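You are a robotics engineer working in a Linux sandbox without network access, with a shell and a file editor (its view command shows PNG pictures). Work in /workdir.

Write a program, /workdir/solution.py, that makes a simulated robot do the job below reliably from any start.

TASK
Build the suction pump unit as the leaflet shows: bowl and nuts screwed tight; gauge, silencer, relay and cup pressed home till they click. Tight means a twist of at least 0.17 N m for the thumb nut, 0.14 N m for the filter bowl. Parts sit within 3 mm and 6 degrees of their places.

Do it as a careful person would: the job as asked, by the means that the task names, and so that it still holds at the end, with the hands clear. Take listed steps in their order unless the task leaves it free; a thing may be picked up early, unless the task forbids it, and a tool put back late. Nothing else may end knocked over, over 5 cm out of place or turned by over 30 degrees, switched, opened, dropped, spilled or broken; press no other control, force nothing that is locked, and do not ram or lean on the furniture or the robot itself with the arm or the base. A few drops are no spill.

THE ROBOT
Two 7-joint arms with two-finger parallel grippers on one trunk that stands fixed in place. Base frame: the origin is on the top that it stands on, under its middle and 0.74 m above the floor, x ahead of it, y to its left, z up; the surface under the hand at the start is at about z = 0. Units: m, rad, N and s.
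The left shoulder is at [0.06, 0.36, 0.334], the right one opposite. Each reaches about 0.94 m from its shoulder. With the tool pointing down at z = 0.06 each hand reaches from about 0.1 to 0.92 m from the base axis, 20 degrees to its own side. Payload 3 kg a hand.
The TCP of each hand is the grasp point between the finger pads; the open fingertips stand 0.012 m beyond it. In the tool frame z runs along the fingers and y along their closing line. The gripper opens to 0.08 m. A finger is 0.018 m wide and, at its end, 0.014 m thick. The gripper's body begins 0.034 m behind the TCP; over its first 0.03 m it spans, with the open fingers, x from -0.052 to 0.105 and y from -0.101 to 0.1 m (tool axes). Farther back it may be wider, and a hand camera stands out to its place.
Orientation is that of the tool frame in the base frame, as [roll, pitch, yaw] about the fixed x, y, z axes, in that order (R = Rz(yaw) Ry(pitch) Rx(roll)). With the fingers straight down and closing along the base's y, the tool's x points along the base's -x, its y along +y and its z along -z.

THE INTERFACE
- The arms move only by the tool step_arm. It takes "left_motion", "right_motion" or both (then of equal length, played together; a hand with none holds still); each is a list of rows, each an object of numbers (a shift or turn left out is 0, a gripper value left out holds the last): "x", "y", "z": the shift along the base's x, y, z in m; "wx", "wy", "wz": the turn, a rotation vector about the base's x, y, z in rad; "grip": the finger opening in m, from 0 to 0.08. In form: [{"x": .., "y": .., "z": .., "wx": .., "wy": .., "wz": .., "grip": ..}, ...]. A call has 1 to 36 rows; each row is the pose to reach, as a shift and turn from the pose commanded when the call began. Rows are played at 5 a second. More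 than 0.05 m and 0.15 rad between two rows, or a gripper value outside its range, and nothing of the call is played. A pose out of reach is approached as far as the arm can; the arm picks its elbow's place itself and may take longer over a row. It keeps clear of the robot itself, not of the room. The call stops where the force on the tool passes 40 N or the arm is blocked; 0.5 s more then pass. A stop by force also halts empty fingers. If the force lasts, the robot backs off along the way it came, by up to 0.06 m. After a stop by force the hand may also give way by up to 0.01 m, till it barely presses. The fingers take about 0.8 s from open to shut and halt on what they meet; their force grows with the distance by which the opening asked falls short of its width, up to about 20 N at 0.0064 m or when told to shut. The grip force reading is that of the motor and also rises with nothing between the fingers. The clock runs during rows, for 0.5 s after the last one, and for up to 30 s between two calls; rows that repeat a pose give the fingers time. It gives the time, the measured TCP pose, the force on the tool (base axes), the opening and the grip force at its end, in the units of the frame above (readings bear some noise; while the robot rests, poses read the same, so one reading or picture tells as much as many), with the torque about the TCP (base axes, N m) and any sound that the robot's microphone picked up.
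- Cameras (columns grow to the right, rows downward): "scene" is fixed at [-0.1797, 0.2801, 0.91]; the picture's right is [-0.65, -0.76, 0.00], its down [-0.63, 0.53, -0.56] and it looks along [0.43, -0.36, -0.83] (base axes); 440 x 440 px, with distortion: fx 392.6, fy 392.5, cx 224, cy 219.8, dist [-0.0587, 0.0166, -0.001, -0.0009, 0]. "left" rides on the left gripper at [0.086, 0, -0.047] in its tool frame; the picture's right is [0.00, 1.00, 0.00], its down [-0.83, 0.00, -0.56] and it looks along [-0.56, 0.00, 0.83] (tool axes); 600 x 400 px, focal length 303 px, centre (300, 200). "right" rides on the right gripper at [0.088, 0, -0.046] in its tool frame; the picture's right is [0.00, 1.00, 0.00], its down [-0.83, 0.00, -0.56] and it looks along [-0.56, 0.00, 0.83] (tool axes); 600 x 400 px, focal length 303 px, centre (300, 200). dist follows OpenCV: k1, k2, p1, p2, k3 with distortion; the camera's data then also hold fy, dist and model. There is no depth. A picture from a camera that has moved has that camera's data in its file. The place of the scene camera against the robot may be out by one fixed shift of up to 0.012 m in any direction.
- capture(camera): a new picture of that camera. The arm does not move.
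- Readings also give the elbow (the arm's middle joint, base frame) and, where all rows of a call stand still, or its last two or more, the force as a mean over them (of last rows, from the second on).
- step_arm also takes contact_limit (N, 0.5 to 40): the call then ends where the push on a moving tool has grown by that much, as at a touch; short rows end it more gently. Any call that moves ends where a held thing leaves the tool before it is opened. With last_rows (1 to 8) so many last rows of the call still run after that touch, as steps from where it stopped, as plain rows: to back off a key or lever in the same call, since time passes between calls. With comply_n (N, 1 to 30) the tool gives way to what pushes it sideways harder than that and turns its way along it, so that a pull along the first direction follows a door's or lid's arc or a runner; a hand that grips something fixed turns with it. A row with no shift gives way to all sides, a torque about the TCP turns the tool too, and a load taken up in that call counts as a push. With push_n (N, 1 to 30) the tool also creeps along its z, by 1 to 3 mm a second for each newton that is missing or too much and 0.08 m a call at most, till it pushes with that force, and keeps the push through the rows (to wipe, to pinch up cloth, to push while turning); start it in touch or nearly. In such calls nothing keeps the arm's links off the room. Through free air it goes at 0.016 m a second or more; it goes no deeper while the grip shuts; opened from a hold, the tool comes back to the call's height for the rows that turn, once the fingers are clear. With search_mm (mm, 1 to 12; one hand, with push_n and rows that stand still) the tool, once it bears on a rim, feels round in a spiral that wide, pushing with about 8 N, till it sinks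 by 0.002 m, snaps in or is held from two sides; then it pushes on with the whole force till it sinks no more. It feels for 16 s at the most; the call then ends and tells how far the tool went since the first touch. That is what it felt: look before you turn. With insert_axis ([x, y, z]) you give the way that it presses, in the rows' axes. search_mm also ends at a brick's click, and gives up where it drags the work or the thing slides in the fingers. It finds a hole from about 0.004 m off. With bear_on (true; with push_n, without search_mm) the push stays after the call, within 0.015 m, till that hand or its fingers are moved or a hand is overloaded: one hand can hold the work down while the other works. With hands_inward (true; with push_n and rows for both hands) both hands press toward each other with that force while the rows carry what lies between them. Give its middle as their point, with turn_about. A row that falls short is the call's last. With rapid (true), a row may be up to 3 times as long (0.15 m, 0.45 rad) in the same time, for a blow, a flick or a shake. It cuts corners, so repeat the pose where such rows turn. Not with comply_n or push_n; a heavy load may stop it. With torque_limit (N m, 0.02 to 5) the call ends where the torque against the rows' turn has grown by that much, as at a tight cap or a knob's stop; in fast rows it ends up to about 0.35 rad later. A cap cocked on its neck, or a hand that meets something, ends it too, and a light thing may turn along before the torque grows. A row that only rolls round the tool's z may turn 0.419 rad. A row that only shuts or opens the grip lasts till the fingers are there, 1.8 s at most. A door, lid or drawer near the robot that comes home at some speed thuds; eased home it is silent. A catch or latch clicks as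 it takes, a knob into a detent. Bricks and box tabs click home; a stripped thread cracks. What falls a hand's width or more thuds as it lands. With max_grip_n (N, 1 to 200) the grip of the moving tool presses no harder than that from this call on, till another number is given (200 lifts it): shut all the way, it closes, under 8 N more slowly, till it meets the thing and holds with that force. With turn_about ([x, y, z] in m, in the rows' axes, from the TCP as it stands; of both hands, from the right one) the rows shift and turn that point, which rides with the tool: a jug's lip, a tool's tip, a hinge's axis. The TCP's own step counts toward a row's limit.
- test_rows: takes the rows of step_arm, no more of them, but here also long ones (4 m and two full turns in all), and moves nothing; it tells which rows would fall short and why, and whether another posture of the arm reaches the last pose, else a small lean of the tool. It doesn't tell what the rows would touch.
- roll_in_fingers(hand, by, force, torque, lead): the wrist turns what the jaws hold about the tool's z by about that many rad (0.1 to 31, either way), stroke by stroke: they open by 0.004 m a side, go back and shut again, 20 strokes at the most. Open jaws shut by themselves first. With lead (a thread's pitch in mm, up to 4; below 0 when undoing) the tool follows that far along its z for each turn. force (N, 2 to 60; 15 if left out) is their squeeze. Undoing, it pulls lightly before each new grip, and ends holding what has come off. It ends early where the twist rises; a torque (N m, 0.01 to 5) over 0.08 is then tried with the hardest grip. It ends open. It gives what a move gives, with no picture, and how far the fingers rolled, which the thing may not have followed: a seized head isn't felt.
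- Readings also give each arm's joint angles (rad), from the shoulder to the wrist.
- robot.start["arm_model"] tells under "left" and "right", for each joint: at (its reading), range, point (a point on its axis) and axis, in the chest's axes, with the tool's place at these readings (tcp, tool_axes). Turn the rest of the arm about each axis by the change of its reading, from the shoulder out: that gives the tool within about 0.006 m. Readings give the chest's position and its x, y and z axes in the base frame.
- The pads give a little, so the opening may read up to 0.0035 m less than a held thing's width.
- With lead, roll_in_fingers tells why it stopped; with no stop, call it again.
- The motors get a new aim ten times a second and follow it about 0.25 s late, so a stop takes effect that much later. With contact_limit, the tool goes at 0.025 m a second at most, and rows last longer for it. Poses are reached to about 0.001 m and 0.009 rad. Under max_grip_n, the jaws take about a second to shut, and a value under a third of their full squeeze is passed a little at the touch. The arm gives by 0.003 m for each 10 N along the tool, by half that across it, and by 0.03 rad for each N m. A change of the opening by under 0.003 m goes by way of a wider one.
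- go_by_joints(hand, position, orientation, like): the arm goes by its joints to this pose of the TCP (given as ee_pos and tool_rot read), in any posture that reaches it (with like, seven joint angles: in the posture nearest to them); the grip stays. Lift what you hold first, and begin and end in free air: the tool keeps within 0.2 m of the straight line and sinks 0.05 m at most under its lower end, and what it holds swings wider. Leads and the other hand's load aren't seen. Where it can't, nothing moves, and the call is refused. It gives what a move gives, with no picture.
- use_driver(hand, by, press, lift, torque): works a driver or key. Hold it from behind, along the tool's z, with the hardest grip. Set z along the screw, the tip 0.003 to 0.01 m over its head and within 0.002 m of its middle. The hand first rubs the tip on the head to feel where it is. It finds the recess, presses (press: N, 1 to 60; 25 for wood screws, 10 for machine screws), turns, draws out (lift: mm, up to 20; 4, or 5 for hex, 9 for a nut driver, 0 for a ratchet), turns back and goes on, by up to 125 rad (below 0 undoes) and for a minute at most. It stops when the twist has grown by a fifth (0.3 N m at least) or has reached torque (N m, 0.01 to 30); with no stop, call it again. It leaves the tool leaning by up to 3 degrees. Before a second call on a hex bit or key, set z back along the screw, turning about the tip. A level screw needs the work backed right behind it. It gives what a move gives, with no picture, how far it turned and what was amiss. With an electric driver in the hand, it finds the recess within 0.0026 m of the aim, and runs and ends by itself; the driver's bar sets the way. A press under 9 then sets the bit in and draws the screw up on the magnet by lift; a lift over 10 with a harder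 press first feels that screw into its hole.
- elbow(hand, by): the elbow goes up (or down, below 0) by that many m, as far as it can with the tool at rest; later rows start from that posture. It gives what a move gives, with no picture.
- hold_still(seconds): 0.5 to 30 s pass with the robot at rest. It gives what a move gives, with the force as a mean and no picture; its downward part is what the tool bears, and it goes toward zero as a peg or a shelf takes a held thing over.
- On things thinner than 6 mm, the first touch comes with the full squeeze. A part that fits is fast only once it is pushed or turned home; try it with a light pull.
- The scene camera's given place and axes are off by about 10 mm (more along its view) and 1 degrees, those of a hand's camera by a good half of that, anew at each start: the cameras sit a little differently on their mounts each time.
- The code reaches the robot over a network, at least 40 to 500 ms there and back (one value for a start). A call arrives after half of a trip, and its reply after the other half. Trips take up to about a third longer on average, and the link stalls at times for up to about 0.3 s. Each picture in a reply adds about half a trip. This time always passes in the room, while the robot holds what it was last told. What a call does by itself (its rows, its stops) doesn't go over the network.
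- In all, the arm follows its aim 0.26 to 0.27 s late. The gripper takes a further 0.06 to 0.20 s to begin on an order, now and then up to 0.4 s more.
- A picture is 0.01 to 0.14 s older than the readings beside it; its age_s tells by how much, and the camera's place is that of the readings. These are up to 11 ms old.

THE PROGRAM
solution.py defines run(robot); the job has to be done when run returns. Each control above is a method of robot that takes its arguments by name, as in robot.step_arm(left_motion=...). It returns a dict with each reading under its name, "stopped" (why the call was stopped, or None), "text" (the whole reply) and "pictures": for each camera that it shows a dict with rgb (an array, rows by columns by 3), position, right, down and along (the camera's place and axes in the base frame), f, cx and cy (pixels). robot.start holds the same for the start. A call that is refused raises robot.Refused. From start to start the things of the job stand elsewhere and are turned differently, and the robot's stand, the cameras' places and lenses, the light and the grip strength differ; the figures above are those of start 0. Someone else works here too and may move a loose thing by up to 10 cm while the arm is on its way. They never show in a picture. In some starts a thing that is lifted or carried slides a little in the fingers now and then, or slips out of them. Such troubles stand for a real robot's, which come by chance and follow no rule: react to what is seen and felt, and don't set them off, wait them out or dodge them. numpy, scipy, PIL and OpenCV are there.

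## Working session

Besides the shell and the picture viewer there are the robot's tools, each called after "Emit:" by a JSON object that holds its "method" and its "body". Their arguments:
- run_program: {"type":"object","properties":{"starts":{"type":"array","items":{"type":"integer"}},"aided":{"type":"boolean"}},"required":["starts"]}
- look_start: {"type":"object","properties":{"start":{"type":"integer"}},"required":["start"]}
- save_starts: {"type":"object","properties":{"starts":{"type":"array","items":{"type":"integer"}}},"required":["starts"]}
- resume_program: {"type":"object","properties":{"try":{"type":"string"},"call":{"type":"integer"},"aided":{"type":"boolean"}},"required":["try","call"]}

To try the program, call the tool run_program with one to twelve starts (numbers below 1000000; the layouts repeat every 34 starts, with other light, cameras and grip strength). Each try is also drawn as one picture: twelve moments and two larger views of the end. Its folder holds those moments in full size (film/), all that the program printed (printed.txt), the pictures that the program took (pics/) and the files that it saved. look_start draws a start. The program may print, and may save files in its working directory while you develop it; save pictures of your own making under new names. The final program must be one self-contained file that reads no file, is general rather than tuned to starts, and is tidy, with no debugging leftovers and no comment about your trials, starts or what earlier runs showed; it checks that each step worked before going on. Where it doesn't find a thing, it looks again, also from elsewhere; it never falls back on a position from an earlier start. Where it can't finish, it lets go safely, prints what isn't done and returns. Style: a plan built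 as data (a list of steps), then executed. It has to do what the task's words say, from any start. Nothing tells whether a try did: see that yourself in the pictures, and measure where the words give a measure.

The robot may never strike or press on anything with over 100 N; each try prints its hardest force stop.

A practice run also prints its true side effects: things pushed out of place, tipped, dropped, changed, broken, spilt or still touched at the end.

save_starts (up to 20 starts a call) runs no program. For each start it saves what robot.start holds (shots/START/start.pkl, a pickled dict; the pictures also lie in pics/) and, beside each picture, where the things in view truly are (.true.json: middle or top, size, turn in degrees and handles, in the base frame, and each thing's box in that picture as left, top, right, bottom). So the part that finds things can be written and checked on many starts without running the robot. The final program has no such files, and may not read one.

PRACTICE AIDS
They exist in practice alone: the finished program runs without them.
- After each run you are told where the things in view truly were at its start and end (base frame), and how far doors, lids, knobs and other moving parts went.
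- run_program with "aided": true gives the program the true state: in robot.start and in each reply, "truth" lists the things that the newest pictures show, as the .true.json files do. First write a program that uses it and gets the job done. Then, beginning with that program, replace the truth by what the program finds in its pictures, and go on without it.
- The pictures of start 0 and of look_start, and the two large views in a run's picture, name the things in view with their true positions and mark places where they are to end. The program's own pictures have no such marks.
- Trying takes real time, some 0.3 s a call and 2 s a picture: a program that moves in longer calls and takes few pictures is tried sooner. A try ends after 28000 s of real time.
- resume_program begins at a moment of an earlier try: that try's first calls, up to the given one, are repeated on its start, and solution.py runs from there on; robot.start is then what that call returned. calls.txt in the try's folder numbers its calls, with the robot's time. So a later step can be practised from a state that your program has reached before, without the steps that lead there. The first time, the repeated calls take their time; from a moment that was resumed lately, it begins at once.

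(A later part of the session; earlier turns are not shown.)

```bash
cd /workdir && ls -la && wc -l src/*.py && cat mk.sh dry.sh lg.sh
```

```text
total 932
drwxr-xr-x  13 agent agent   4096 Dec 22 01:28 .
drwxr-xr-x  22 root  root    4096 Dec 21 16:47 ..
-rw-r--r--   1 agent agent    483 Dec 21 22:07 c0.pkl
-rw-r--r--   1 agent agent   2172 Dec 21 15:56 c1.pkl
drwxr-xr-x  14 agent agent   4096 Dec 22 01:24 data
-rw-r--r--   1 agent agent   5559 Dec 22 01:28 dev.py
-rwxr-xr-x   1 agent agent    177 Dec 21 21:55 dry.sh
-rw-r--r--   1 agent agent   4587 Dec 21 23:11 fake.py
drwxr-xr-x  65 agent agent   4096 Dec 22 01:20 keep
-rw-r--r--   1 agent agent    708 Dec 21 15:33 kin0.py
-rwxr-xr-x   1 agent agent    409 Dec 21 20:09 lg.sh
-rw-r--r--   1 agent agent   1771 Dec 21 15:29 lib0.py
-rw-r--r--   1 agent agent   1581 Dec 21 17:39 log.txt
-rwxr-xr-x   1 agent agent    122 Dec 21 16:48 mk.sh
-rw-r--r--   1 agent agent   1619 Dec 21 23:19 o1.txt
-rw-r--r--   1 agent agent   1304 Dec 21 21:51 o2.txt
drwxr-xr-x   2 agent agent   4096 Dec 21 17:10 pics
-rw-r--r--   1 agent agent 388982 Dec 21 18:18 prof
drwxr-xr-x 121 agent agent   4096 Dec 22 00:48 runs
drwxr-xr-x  40 agent agent   4096 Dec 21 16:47 shots
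-rw-r--r--   1 agent agent 143542 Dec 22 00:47 solution.py
drwxr-xr-x   2 agent agent   4096 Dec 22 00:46 src
drwxr-xr-x   2 agent agent   4096 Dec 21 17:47 src_old1
drwxr-xr-x   2 agent agent   4096 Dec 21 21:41 src_old2
drwxr-xr-x   2 agent agent   4096 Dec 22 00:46 src_old3
drwxr-xr-x   2 agent agent   4096 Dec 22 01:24 src_old4
drwxr-xr-x   3 agent agent   4096 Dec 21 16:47 start0
-rw-r--r--   1 agent agent    393 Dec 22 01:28 sub.py
-rw-r--r--   1 agent agent   1663 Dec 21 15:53 t1.py
-rw-r--r--   1 agent agent   1989 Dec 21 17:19 t10.py
-rw-r--r--   1 agent agent    687 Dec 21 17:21 t11.py
-rw-r--r--   1 agent agent   1348 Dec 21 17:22 t12.py
-rw-r--r--   1 agent agent   1281 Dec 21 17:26 t13.py
-rw-r--r--   1 agent agent   1762 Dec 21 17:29 t14.py
-rw-r--r--   1 agent agent   1057 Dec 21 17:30 t15.py
-rw-r--r--   1 agent agent   2863 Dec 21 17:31 t16.py
-rw-r--r--   1 agent agent   1733 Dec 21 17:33 t17.py
-rw-r--r--   1 agent agent    695 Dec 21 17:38 t18.py
-rw-r--r--   1 agent agent    192 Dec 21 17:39 t19.py
-rw-r--r--   1 agent agent   2235 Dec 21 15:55 t2.py
-rw-r--r--   1 agent agent    634 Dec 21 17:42 t20.py
-rw-r--r--   1 agent agent    227 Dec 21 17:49 t21.py
-rw-r--r--   1 agent agent   2070 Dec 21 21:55 t22.py
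-rw-r--r--   1 agent agent   1214 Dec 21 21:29 t23.py
-rw-r--r--   1 agent agent    169 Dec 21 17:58 t24.py
-rw-r--r--   1 agent agent   1394 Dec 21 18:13 t25.py
-rw-r--r--   1 agent agent    856 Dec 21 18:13 t26.py
-rw-r--r--   1 agent agent    363 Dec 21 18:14 t27.py
-rw-r--r--   1 agent agent    737 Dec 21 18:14 t28.py
-rw-r--r--   1 agent agent   1148 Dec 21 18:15 t29.py
-rw-r--r--   1 agent agent    741 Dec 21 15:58 t3.py
-rw-r--r--   1 agent agent    189 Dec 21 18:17 t30.py
-rw-r--r--   1 agent agent    446 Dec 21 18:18 t31.py
-rw-r--r--   1 agent agent    675 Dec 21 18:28 t32.py
-rw-r--r--   1 agent agent    977 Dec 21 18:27 t33.py
-rw-r--r--   1 agent agent    759 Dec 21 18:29 t34.py
-rw-r--r--   1 agent agent    849 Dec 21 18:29 t35.py
-rw-r--r--   1 agent agent    576 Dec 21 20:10 t36.py
-rw-r--r--   1 agent agent    707 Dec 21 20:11 t37.py
-rw-r--r--   1 agent agent   1723 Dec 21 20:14 t38.py
-rw-r--r--   1 agent agent   1942 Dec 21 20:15 t39.py
-rw-r--r--   1 agent agent   1240 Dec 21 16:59 t4.py
-rw-r--r--   1 agent agent    946 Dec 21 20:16 t40.py
-rw-r--r--   1 agent agent    568 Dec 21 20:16 t41.py
-rw-r--r--   1 agent agent   1331 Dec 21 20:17 t42.py
-rw-r--r--   1 agent agent    590 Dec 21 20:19 t43.py
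-rw-r--r--   1 agent agent   1386 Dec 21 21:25 t44.py
-rw-r--r--   1 agent agent   1025 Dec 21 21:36 t45.py
-rw-r--r--   1 agent agent   2742 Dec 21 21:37 t46.py
-rw-r--r--   1 agent agent    400 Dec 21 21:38 t47.py
-rw-r--r--   1 agent agent   1178 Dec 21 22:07 t48.py
-rw-r--r--   1 agent agent    467 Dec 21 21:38 t49.py
-rw-r--r--   1 agent agent    957 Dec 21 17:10 t5.py
-rw-r--r--   1 agent agent   2110 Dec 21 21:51 t50.py
-rw-r--r--   1 agent agent   1254 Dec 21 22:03 t51.py
-rw-r--r--   1 agent agent   1270 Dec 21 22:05 t52.py
-rw-r--r--   1 agent agent    736 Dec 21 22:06 t53.py
-rw-r--r--   1 agent agent    738 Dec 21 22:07 t54.py
-rw-r--r--   1 agent agent   1038 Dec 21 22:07 t55.py
-rw-r--r--   1 agent agent   1062 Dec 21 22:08 t56.py
-rw-r--r--   1 agent agent    896 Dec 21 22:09 t57.py
-rw-r--r--   1 agent agent    566 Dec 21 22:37 t58.py
-rw-r--r--   1 agent agent    890 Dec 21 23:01 t59.py
-rw-r--r--   1 agent agent   1069 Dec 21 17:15 t6.py
-rw-r--r--   1 agent agent   1382 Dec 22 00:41 t60.py
-rw-r--r--   1 agent agent    335 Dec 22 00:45 t61.py
-rw-r--r--   1 agent agent   1429 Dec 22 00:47 t62.py
-rw-r--r--   1 agent agent    511 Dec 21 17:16 t7.py
-rw-r--r--   1 agent agent    697 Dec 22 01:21 t70.py
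-rw-r--r--   1 agent agent    295 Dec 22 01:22 t71.py
-rw-r--r--   1 agent agent    515 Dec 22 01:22 t72.py
-rw-r--r--   1 agent agent    578 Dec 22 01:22 t73.py
-rw-r--r--   1 agent agent   1750 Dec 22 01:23 t74.py
-rw-r--r--   1 agent agent    457 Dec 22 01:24 t75.py
-rw-r--r--   1 agent agent   1265 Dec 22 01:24 t76.py
-rw-r--r--   1 agent agent    667 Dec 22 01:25 t77.py
-rw-r--r--   1 agent agent    963 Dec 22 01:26 t78.py
-rw-r--r--   1 agent agent   2457 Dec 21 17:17 t8.py
-rw-r--r--   1 agent agent    390 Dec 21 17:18 t9.py
-rw-r--r--   1 agent agent    211 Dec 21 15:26 truth.py
-rw-r--r--   1 agent agent   2590 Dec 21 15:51 viz.py
   286 src/a_geometry.py
   118 src/b_shapes.py
   310 src/c_arms.py
   185 src/d1_edges.py
   130 src/d2_colour.py
   129 src/d3_find.py
    96 src/d4_room.py
    79 src/e_body.py
    54 src/exp0.py
   365 src/f_bench.py
   331 src/g_planner.py
   393 src/h_skills.py
    35 src/i_plan.py
    73 src/kin.py
    94 src/x_collect.py
    18 src/x_exam.py
   130 src/x_exp1.py
    55 src/x_exp2.py
    36 src/x_exp3.py
    44 src/x_exp4.py
    25 src/x_exp5.py
    24 src/x_exp6.py
   203 src/x_exp7.py
   192 src/x_log.py
    66 src/x_survey0.py
  3471 total
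#!/bin/sh
# usage: mk.sh [extra file]
cd /workdir && cat src/[a-w]*_*.py $@ > solution.py && python3 -c "import solution"
#!/bin/sh
# dry.sh script [layouts] : runs on two cores
s=$1; shift; L=${@:-$(seq 0 33)}
echo $L | tr ' ' '\n' | xargs -P2 -n1 python3 $s > o1.txt 2>&1; sort -s -n -k1,1 o1.txt
#!/bin/sh
# lg.sh folder from to [v]   : compact log between call numbers
awk -v a=$2 -v b=$3 '$1+0>=a && $1+0<=b' runs/$1/log.txt | if [ -z "$4" ]; then grep -v -E '   \. | look |study|lead '; else grep -v -E 'lead '; fi | sed -E 's/^ *([0-9]+) +[0-9]+ +[0-9]+ +/\1 /; s/vacuum |thumb |filter |bronze |suction |rubber |clamp |valve //g; s/stopped in row/row/; s/; the commanded pose.*//' | cut -c1-${W:-200}
```

```bash
cd /workdir && cat src/a_geometry.py src/b_shapes.py
```

```text
"""Builds the suction pump unit with two arms.

The hand cameras find the work by fitting shape models to the edges and colours in their pictures.
Every move is checked against a model of the room, and every step of PLAN is checked before the next.
Lengths are in metres, except in the shape tables, which are in millimetres.
"""
from collections import Counter
from contextlib import suppress
from dataclasses import dataclass, field
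from functools import cache, cached_property, lru_cache, partial
from itertools import product
from operator import attrgetter, itemgetter

import cv2
import numpy as np
from scipy.spatial import cKDTree
from scipy.spatial.transform import Rotation

MM = 0.001
QUARTER = np.pi / 2
UP = np.array([0.0, 0.0, 1.0])
DOWN = np.diag([-1.0, 1.0, -1.0])
inv = np.linalg.inv
first = itemgetter(0)


class Trouble(Exception):
    """Something that was tried did not work."""


# ---------------------------------------------------------------- poses

def norm(v):
    return np.sqrt(np.einsum('...i,...i', v, v))


def unit(v):
    v = np.asarray(v, float)
    return v / np.maximum(norm(v), 1e-12)[..., None]


def turn(axis, angle):
    """Rotation about the x, y or z axis (0, 1, 2), for one angle or an array of angles."""
    angle = np.asarray(angle, float)
    i, j = (axis + 1) % 3, (axis + 2) % 3
    m = np.zeros(angle.shape + (3, 3))
    m[..., axis, axis] = 1
    m[..., i, i] = m[..., j, j] = np.cos(angle)
    m[..., j, i] = np.sin(angle)
    m[..., i, j] = -m[..., j, i]
    return m


def frame(rot=np.eye(3), pos=(0, 0, 0)):
    """Homogeneous poses from rotations and positions."""
    rot, pos = np.asarray(rot, float), np.asarray(pos, float)
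    m = np.zeros(np.broadcast_shapes(rot.shape[:-2], pos.shape[:-1]) + (4, 4))
    m[..., :3, :3], m[..., :3, 3], m[..., 3, 3] = rot, pos, 1
    return m


def shift(*pos):
    return frame(pos=pos[0] if len(pos) == 1 else pos)


def spin(angle):
    return frame(turn(2, angle))


def apply(pose, points):
    """Points carried by one pose, or by each of an array of poses."""
    origin = pose[..., None, :3, 3] if pose.ndim > 2 else pose[:3, 3]
    return np.asarray(points) @ np.swapaxes(pose[..., :3, :3], -1, -2) + origin


def rotvec(rot):
    return Rotation.from_matrix(rot).as_rotvec()


def rotmat(vec):
    return Rotation.from_rotvec(vec).as_matrix()


def euler(pose):
    """Roll, pitch and yaw about the fixed axes."""
    yaw = np.arctan2(pose[1, 0], pose[0, 0])
    rest = turn(2, -yaw) @ pose[:3, :3]
    return [float(np.arctan2(-rest[1, 2], rest[1, 1])), float(np.arctan2(-rest[2, 0], rest[0, 0])), float(yaw)]


def angle_between(a, b):
    return np.arccos(np.clip((unit(a) * unit(b)).sum(-1), -1, 1))


def about(point, rot):
    """A rotation, or an array of them, about a point."""
    return frame(rot, point) @ shift(-np.asarray(point))


def lattice(*axes):
    return np.array(list(product(*axes)), float)


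def ticks(reach, step):
    return np.arange(-round(reach / step), round(reach / step) + 1) * step


def swing(a, b):
    """The shortest rotation that takes direction a to direction b."""
    axis = np.cross(a, b)
    if norm(axis) < 1e-9:
        axis = np.cross(a, [0.6, 0.8, 0.0])
    return rotmat(unit(axis) * angle_between(a, b))


def between(a, b, t):
    """Poses at the fractions t of the straight way from pose a to pose b."""
    t = np.asarray(t, float)[:, None]
    rot = rotmat(t * rotvec(b[:3, :3] @ a[:3, :3].T)) @ a[:3, :3]
    return frame(rot, a[:3, 3] + t * (b[:3, 3] - a[:3, 3]))


def spread(weights, count):
    """Evenly spaced marks along pieces of these lengths: each mark's piece and its fraction of that piece."""
    ends = np.cumsum(weights)
    marks = (np.arange(count) + 0.5) * ends[-1] / count
    which = np.searchsorted(ends, marks)
    return which, (1 - (ends[which] - marks) / weights[which])[:, None]


# ---------------------------------------------------------------- shapes

@dataclass
class Solid:
    """A convex piece between a lower and an upper ring of corners.

    Smooth sides show as edges only in outline. Its lower and upper rim are each 'sharp', 'soft' like that, or 'joined'.
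    """
    lower: np.ndarray
    upper: np.ndarray
    paint: str
    smooth: bool = False
    rims: str = 'sharp sharp'


def rod(radius, z0, z1, paint='grey', at=(0, 0), flare=None, sides=None, phase=0.0, rims='sharp sharp'):
    """An upright cylinder, a cone that flares to another radius, or a prism with so many sides."""
    n = sides or int(np.clip(2 * round(0.8 * radius), 12, 28))
    t = phase + 2 * np.pi * np.arange(n) / n
    ring = np.c_[np.cos(t), np.sin(t)] * (1 if sides else 1 + (np.pi / n) ** 2 / 3)
    lower = np.c_[ring * radius + at, np.full(n, z0)]
    upper = np.c_[ring * (flare or radius) + at, np.full(n, z1)]
    return Solid(lower * MM, upper * MM, paint, not sides, rims)


def slab(x0, x1, y0, y1, z0, z1, paint='grey'):
    ring = np.array([[x0, y0], [x1, y0], [x1, y1], [x0, y1]], float)
    return Solid(np.c_[ring, np.full(4, z0)] * MM, np.c_[ring, np.full(4, z1)] * MM, paint)


def block(width, depth, z0, z1, paint, at=(0, 0)):
    return slab(at[0] - width / 2, at[0] + width / 2, at[1] - depth / 2, at[1] + depth / 2, z0, z1, paint)


def mouth(radius, z, at=(0, 0), paint='hole'):
    """The opening of a hole, drawn as a thin disc on the face."""
    return rod(radius, z - 0.03, z + 0.03, paint, at)


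class Shape:
    """A rigid body made of convex solids, with its edges, its faces and points on its surface."""

    def __init__(self, *solids, spacing=0.004):
        self.solids = solids
        self.planes, self.bounds = [], []
        edges, skin, normals, paints = [], [], [], []
        for k, s in enumerate(solids):
            n = len(s.lower)
            low, high = np.roll(s.lower, -1, 0), np.roll(s.upper, -1, 0)
            sides = unit(np.cross(low - s.lower, s.upper - s.lower))
            ends = unit([np.cross(s.lower[2] - s.lower[0], s.lower[1] - s.lower[0]),
                         np.cross(s.upper[1] - s.upper[0], s.upper[2] - s.upper[0])])
            faces = np.vstack([sides, ends])
            anchors = np.vstack([s.lower, s.lower[0], s.upper[0]])
            self.planes.append(np.c_[faces, -(faces * anchors).sum(1)].astype(np.float32))
            corners = np.vstack([s.lower, s.upper])
            self.bounds.append((corners.mean(0), norm(corners - corners.mean(0)).max()))
            for i in range(n):
                edges.append((s.lower[i], s.upper[i], sides[i - 1], sides[i], s.smooth, k))
                edges += [(tail[i], head[i], end, sides[i], rim == 'soft', k) for tail, head, end, rim in zip(
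                    (s.lower, s.upper), (low, high), ends, s.rims.split()) if rim != 'joined']
                for *quad, normal in ((s.lower[i], low[i], s.upper[i], high[i], sides[i]),
                                      (s.lower[i], low[i], s.lower.mean(0), s.lower.mean(0), ends[0]),
                                      (s.upper[i], high[i], s.upper.mean(0), s.upper.mean(0), ends[1])):
                    points = self._patch(*quad, spacing)
                    skin.append(points)
                    normals += [normal] * len(points)
                    paints += [s.paint] * len(points)
        self.tail, self.head, self.face_a, self.face_b, self.smooth, self.owner = map(np.array, zip(*edges))
        skin = np.vstack(skin)
        outer = self.distance(skin) > -1e-5
        self.skin, self.normals, self.paints = skin[outer], np.array(normals)[outer], np.array(paints)[outer]
        self.corners = np.vstack([np.vstack([s.lower, s.upper]) for s in solids])
        rims = [a + np.linspace(0, 1, int(norm(b - a) / spacing) + 2)[1:-1, None] * (b - a)
                for a, b in zip(self.tail, self.head)]
        cloud = np.vstack([self.corners, self.skin] + rims)
        self.cloud = cloud[np.unique(np.rint(cloud * 4 / spacing), axis=0, return_index=True)[1]]
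        self.middle = (self.corners.min(0) + self.corners.max(0)) / 2
        self.radius = norm(self.corners - self.middle).max()

    @staticmethod
    def _patch(a, b, c, d, spacing):
        rows = max(1, round(norm(c + d - a - b) / 2 / spacing))
        points = []
        for v in (np.arange(rows) + 0.5) / rows:
            left, right = a + v * (c - a), b + v * (d - b)
            count = max(1, round(norm(right - left) / spacing))
            points.append(left + ((np.arange(count) + 0.5) / count)[:, None] * (right - left))
        return np.vstack(points)

    def centre_of(self, paint):
        """The middle of the faces of one paint, or of the whole surface if it has none."""
        return np.average(self.skin, 0, (self.paints == paint) + 1e-6)

    def edges_from(self, eye):
        """The edges that face an eye: sharp ones, and the outlines of round faces."""
        a, b = (((eye - self.tail) * face).sum(1) > 0 for face in (self.face_a, self.face_b))
        return np.flatnonzero(np.where(self.smooth, a != b, a | b))

    def distance(self, points):
        """Distance of points from the body: below zero inside, never more than the true one outside."""
        flat = points.reshape(-1, 3).T.astype(np.float32)
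        nearest = [(planes[:, :3] @ flat + planes[:, 3:]).max(0) for planes in self.planes]
        return np.min(nearest, 0).reshape(points.shape[:-1])

    def hides(self, eyes, points, slack=0.0004):
        """Whether the body lies between each point and its eye."""
        rays = eyes - points
        length = norm(rays)
        rays, points = (rays / length[:, None]).astype(np.float32), points.astype(np.float32)
        hidden = np.zeros(len(points), bool)
        for (centre, radius), planes in zip(self.bounds, self.planes):
            offset = centre - points
            miss = (offset * offset).sum(1) - np.maximum((offset * rays).sum(1), 0) ** 2
            near = np.flatnonzero((miss < radius ** 2) & ~hidden)
            if len(near):
                rate = planes[:, :3] @ rays[near].T
                cut = -(planes[:, :3] @ points[near].T + planes[:, 3:] + 2e-5) / np.where(rate == 0, 1e-9, rate)
                enter = np.where(rate < 0, cut, slack).max(0).clip(slack)
                hidden[near] = enter < np.minimum(np.where(rate >= 0, cut, 9).min(0), length[near])
        return hidden


@dataclass(eq=False)
class Thing:
    """A shape at a pose."""
    name: str
    shape: Shape
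    pose: np.ndarray = field(default_factory=frame)

    @property
    def centre(self):
        return apply(self.pose, self.shape.middle)

    @property
    def axis(self):
        return self.pose[:3, 2]

    @property
    def bottom(self):
        return apply(self.pose, self.shape.corners)[:, 2].min()

    def cloud(self):
        return apply(self.pose, self.shape.cloud)

    def distance(self, points):
        return self.shape.distance(apply(inv(self.pose), points))

    def hides(self, eyes, points):
        back = inv(self.pose)
        return self.shape.hides(apply(back, eyes), apply(back, points))

    def at(self, pose):
        return Thing(self.name, self.shape, pose)


# ---------------------------------------------------------------- the kit

def corner_guides(at, inner, thick, length, z0, z1):
    a, b, c = inner, inner + thick, inner + thick - length
    return [slab(*sorted((at[0] + sx * x0, at[0] + sx * b)), *sorted((at[1] + sy * y0, at[1] + sy * b)), z0, z1, 'dark')
            for sx, sy in product((-1, 1), (-1, 1)) for x0, y0 in ((a, c), (c, a))]


NEST, STUD_A, STUD_B, VENT, SOCKET = (-50, 42), (-100, 42), (0, 42), (52, 42), (97.4, 42)
BARB, PORT, FILTER, VALVE = (-98, -42), (-45, -42), (24, -42), (92, -42)
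HEX = np.pi / 6
CHASSIS = Shape(
    block(240, 150, 0, 8, 'slate'), slab(-115.7, 115.7, -64, -20, 8, 25.5, 'steel'),
    rod(8.9, 25.5, 33.3, 'blue', PORT), mouth(4.5, 33.3, PORT),
    rod(12.8, 25.5, 32.5, 'steel', FILTER), rod(3.4, 32.5, 48, 'brass', FILTER),
    block(29.6, 29.6, 25.5, 36.6, 'brass', VALVE), rod(4.4, 36.6, 65.7, 'steel', VALVE),
    rod(2.9, 65.7, 81.5, 'steel', VALVE),
    rod(8, 25.5, 33.2, 'brass', BARB, sides=6, phase=HEX), rod(2.9, 33.2, 42, 'brass', BARB),
    rod(9, 8, 27.3, 'brass', VENT, sides=6, phase=HEX), rod(7, 27.3, 31.6, 'blue', VENT), mouth(3.3, 31.6, VENT),
    *[s for at in (STUD_A, STUD_B) for s in (rod(5.8, 8, 45.9, 'brass', at, sides=6, phase=HEX),
                                             rod(2.9, 45.9, 63.3, 'steel', at))],
    *corner_guides(NEST, 21.3, 3.6, 12.7, 8, 27),
    block(35.3, 35.3, 8, 14, 'dark', SOCKET), *corner_guides(SOCKET, 14.7, 2.95, 13.3, 14, 24.2))
LARGE_BOARD = Shape(block(200, 250, 0, 8, 'wood'), *[block(8, 56, 8, 20, 'wood', (x, 85)) for x in (-31, 31)])
LADEN_BOARD = Shape(*LARGE_BOARD.solids, block(123.8, 45.6, 20, 25, 'blue', (0, 85.7)))
SMALL_BOARD = Shape(block(149.6, 229.6, 0, 8, 'wood'), rod(2.5, 8, 16, 'wood', (40, -76)),
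                    *[s for x, r in ((-38, 4.7), (40, 3.7)) for s in (rod(r + 6, 8, 28.3, 'wood', (x, 72)), mouth(r, 28.3, (x, 72)))])
PANEL = Shape(slab(0, 100, 0, 460, 0, 12, 'wood'), slab(1, 74, 17, 83, 12, 62, 'steel'), slab(1, 74, 107, 173, 12, 62, 'steel'),
              slab(1, 72, 195, 455, 12, 66, 'hole'), rod(19, 62, 78, 'dark', (50, 50)),
              rod(15.5, 62, 104, 'amber', (50, 140), rims='sharp soft'), spacing=0.008)
CABLES = Shape(*[s for y in (48, 188, 328) for s in (
    slab(-266, -240, y + 4, y + 68, 0, 5), *[slab(-245, -82, v - 5, v + 5, 0, 5) for v in (y, y + 72)],
    *[slab(-82, -40, v - 9, v + 9, 0, 9) for v in (y, y + 72)])], spacing=0.006)


def on_leaflet(corners, paint, below=-0.1, above=0.1):
    """A patch of the leaflet's sloping face, from its corners across and up that face."""
    ring = np.array(corners, float)
    face = frame(turn(0, np.radians(57)), (0, -107, 0))
    return Solid(*[apply(face, np.c_[ring, np.full(len(ring), z)]) * MM for z in (below, above)], paint)


def printed(u0, u1, v0, v1, paint='any', *heights):
    return on_leaflet([(u0, v0), (u1, v0), (u1, v1), (u0, v1)], paint, *heights)


LEAFLET = Shape(printed(-250, 250, 0, 368, 'grey', -2, 0), printed(86, 212, 45, 92, 'hole'), printed(86, 212, 15, 44),
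                on_leaflet([(-98, 37), (19, 15), (37, 57), (-75, 80)], 'hole'),
                *[printed(-242, 242, v - 0.8, v + 0.8) for v in (8, 109, 211)],
                *[printed(u - 0.8, u + 0.8, *v) for u, *v in (
                    (-242, 8, 312), (-121, 8, 312), (0, 109, 312), (60.5, 8, 109), (121, 109, 312), (242, 8, 312))],
                spacing=0.008)
LEAFLET_STAND = Shape(Solid(slab(-254, 254, -109, 112, 0, 0).lower, slab(-254, 254, 92, 112, 0, 312).upper, 'grey'),
                      spacing=1)


@dataclass(eq=False)
class Kind:
    """A kind of part.

    marks: the paints that it is spotted by, each with the least and the greatest radius of its patch.
    holds: where the fingers may close on it, the best first: height, width and, if any, spin in degrees.
    tilts: the tilts of its axis that it may be found at, in degrees.
    sides: how many turns about its axis look alike; 0 if it is round.
    flips: whether its two ends are alike.
    perches: how high above the table it may lie.
    """
    shape: Shape
    marks: dict
    holds: list
    tilts: tuple = (0, 25, 50, 70, 90, 110, 180)
    sides: int = 0
    flips: bool = False
    perches: tuple = (4,)


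KINDS = {
    'rubber pad': Kind(
        Shape(block(39.6, 39.6, 0, 12, 'red')), {'red': (5, 26)}, [(8.5, 39.6)], (0, 20, 45, 90), 4, True),
    'vacuum pump': Kind(
        Shape(block(39.8, 39.8, 0, 21.4, 'grey'), rod(13.9, 21.4, 54, 'steel', rims='sharp soft'),
              rod(11.8, 54, 56.6, 'dark', rims='sharp soft'), rod(3.4, 56.6, 59.5, 'dark', rims='sharp soft')),
        {'dark': (3, 15)}, [(43, 27.8), (43, 27.8, 30), (43, 27.8, 60), (10, 39.8)], (0, 15, 90, 110), 4),
    'clamp plate': Kind(
        Shape(block(123.8, 45.6, 0, 5, 'blue'),
              *[mouth(radius, z, (x, 0), 'any') for radius, x in ((15, 0), (4.1, 50), (4.1, -50)) for z in (0, 5)]),
        {'blue': (8, 26)}, [(2.5, 45.6), (6, 45.6)], (0, 14), 2, True, (20, 4)),
    'thumb nut': Kind(
        Shape(rod(6.6, 0, 4.2, 'brass'), rod(11.6, 4.2, 13, 'brass'), mouth(3.2, 0), mouth(3.2, 13), spacing=0.003),
        {'brass': (3.5, 16)}, [(10, 23.2)], (0, 20, 40, 65, 90, 120, 150, 180)),
    'valve coil': Kind(
        Shape(rod(13.9, 0, 30, 'dark'), mouth(5, 0), mouth(5, 30)),
        {'dark': (9, 22)}, [(19, 27.8), (25, 27.8), (6, 27.8)], (0, 20, 70, 90), flips=True),
    'filter element': Kind(
        Shape(rod(9.4, 0, 30, 'cream'), mouth(4.5, 0, paint='any'), mouth(4.5, 30, paint='any')),
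        {'white': (2, 12)}, [(19, 18.8), (25, 18.8), (6, 18.8)], (0, 20, 70, 90), flips=True),
    'filter bowl': Kind(
        Shape(rod(17.8, 0, 11, 'dark'), rod(17.5, 11, 44, 'glass', rims='sharp soft'),
              rod(17.5, 44, 47.6, 'glass', flare=14.4, rims='joined soft')),
        {'glass': (7, 22)}, [(34, 35), (22, 35), (9, 35.5)], (0, 15, 75, 90, 105, 180)),
    'vacuum gauge': Kind(
        Shape(rod(2.4, 0, 2, 'brass', flare=3.7, rims='soft joined'), rod(3.7, 2, 16.1, 'brass', rims='joined joined'),
              rod(7.5, 16.1, 24.4, 'brass', rims='soft joined'), rod(20.7, 24.4, 40.3, 'dark', rims='soft soft'),
              mouth(19.1, 40.9, paint='dial')),
        {'dark': (4, 24), 'white': (7, 22)}, [(33, 41.6), (5, 7.4)], (0, 20, 38, 55, 72, 90, 160, 180)),
    'bronze silencer': Kind(
        Shape(rod(1.3, 0, 2.1, 'brass', flare=2.8, rims='soft joined'), rod(2.8, 2.1, 16, 'brass', rims='joined sharp'),
              rod(7.8, 16, 40, 'bronze', rims='sharp soft'), rod(7.8, 40, 44, 'bronze', flare=4.9, rims='joined soft'), spacing=0.003),
        {'bronze': (4, 11)}, [(30, 15.6), (36, 15.6), (19, 15.6), (14, 15.6)], (0, 60, 75, 90, 105, 180)),
    'relay': Kind(
        Shape(block(25.4, 25.4, 0, 31.6, 'orange')),
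        {'orange': (7, 22)}, [(21, 25.4), (26, 25.4), (6, 25.4)], (0, 20, 45, 70, 90), 4, True),
    'suction cup': Kind(
        Shape(rod(7.4, 0, 12.7, 'sky', rims='sharp soft'), rod(7.4, 12.7, 17, 'sky', flare=11.9, rims='joined sharp'),
              rod(11.9, 17, 20.5, 'sky', flare=7.3, rims='joined sharp'), rod(7.3, 20.5, 28, 'sky', flare=13.5, rims='joined sharp'), spacing=0.003),
        {'sky': (4, 16)}, [(24, 27), (3, 14.8)], (0, 25, 55, 72, 90, 160, 180))}
```

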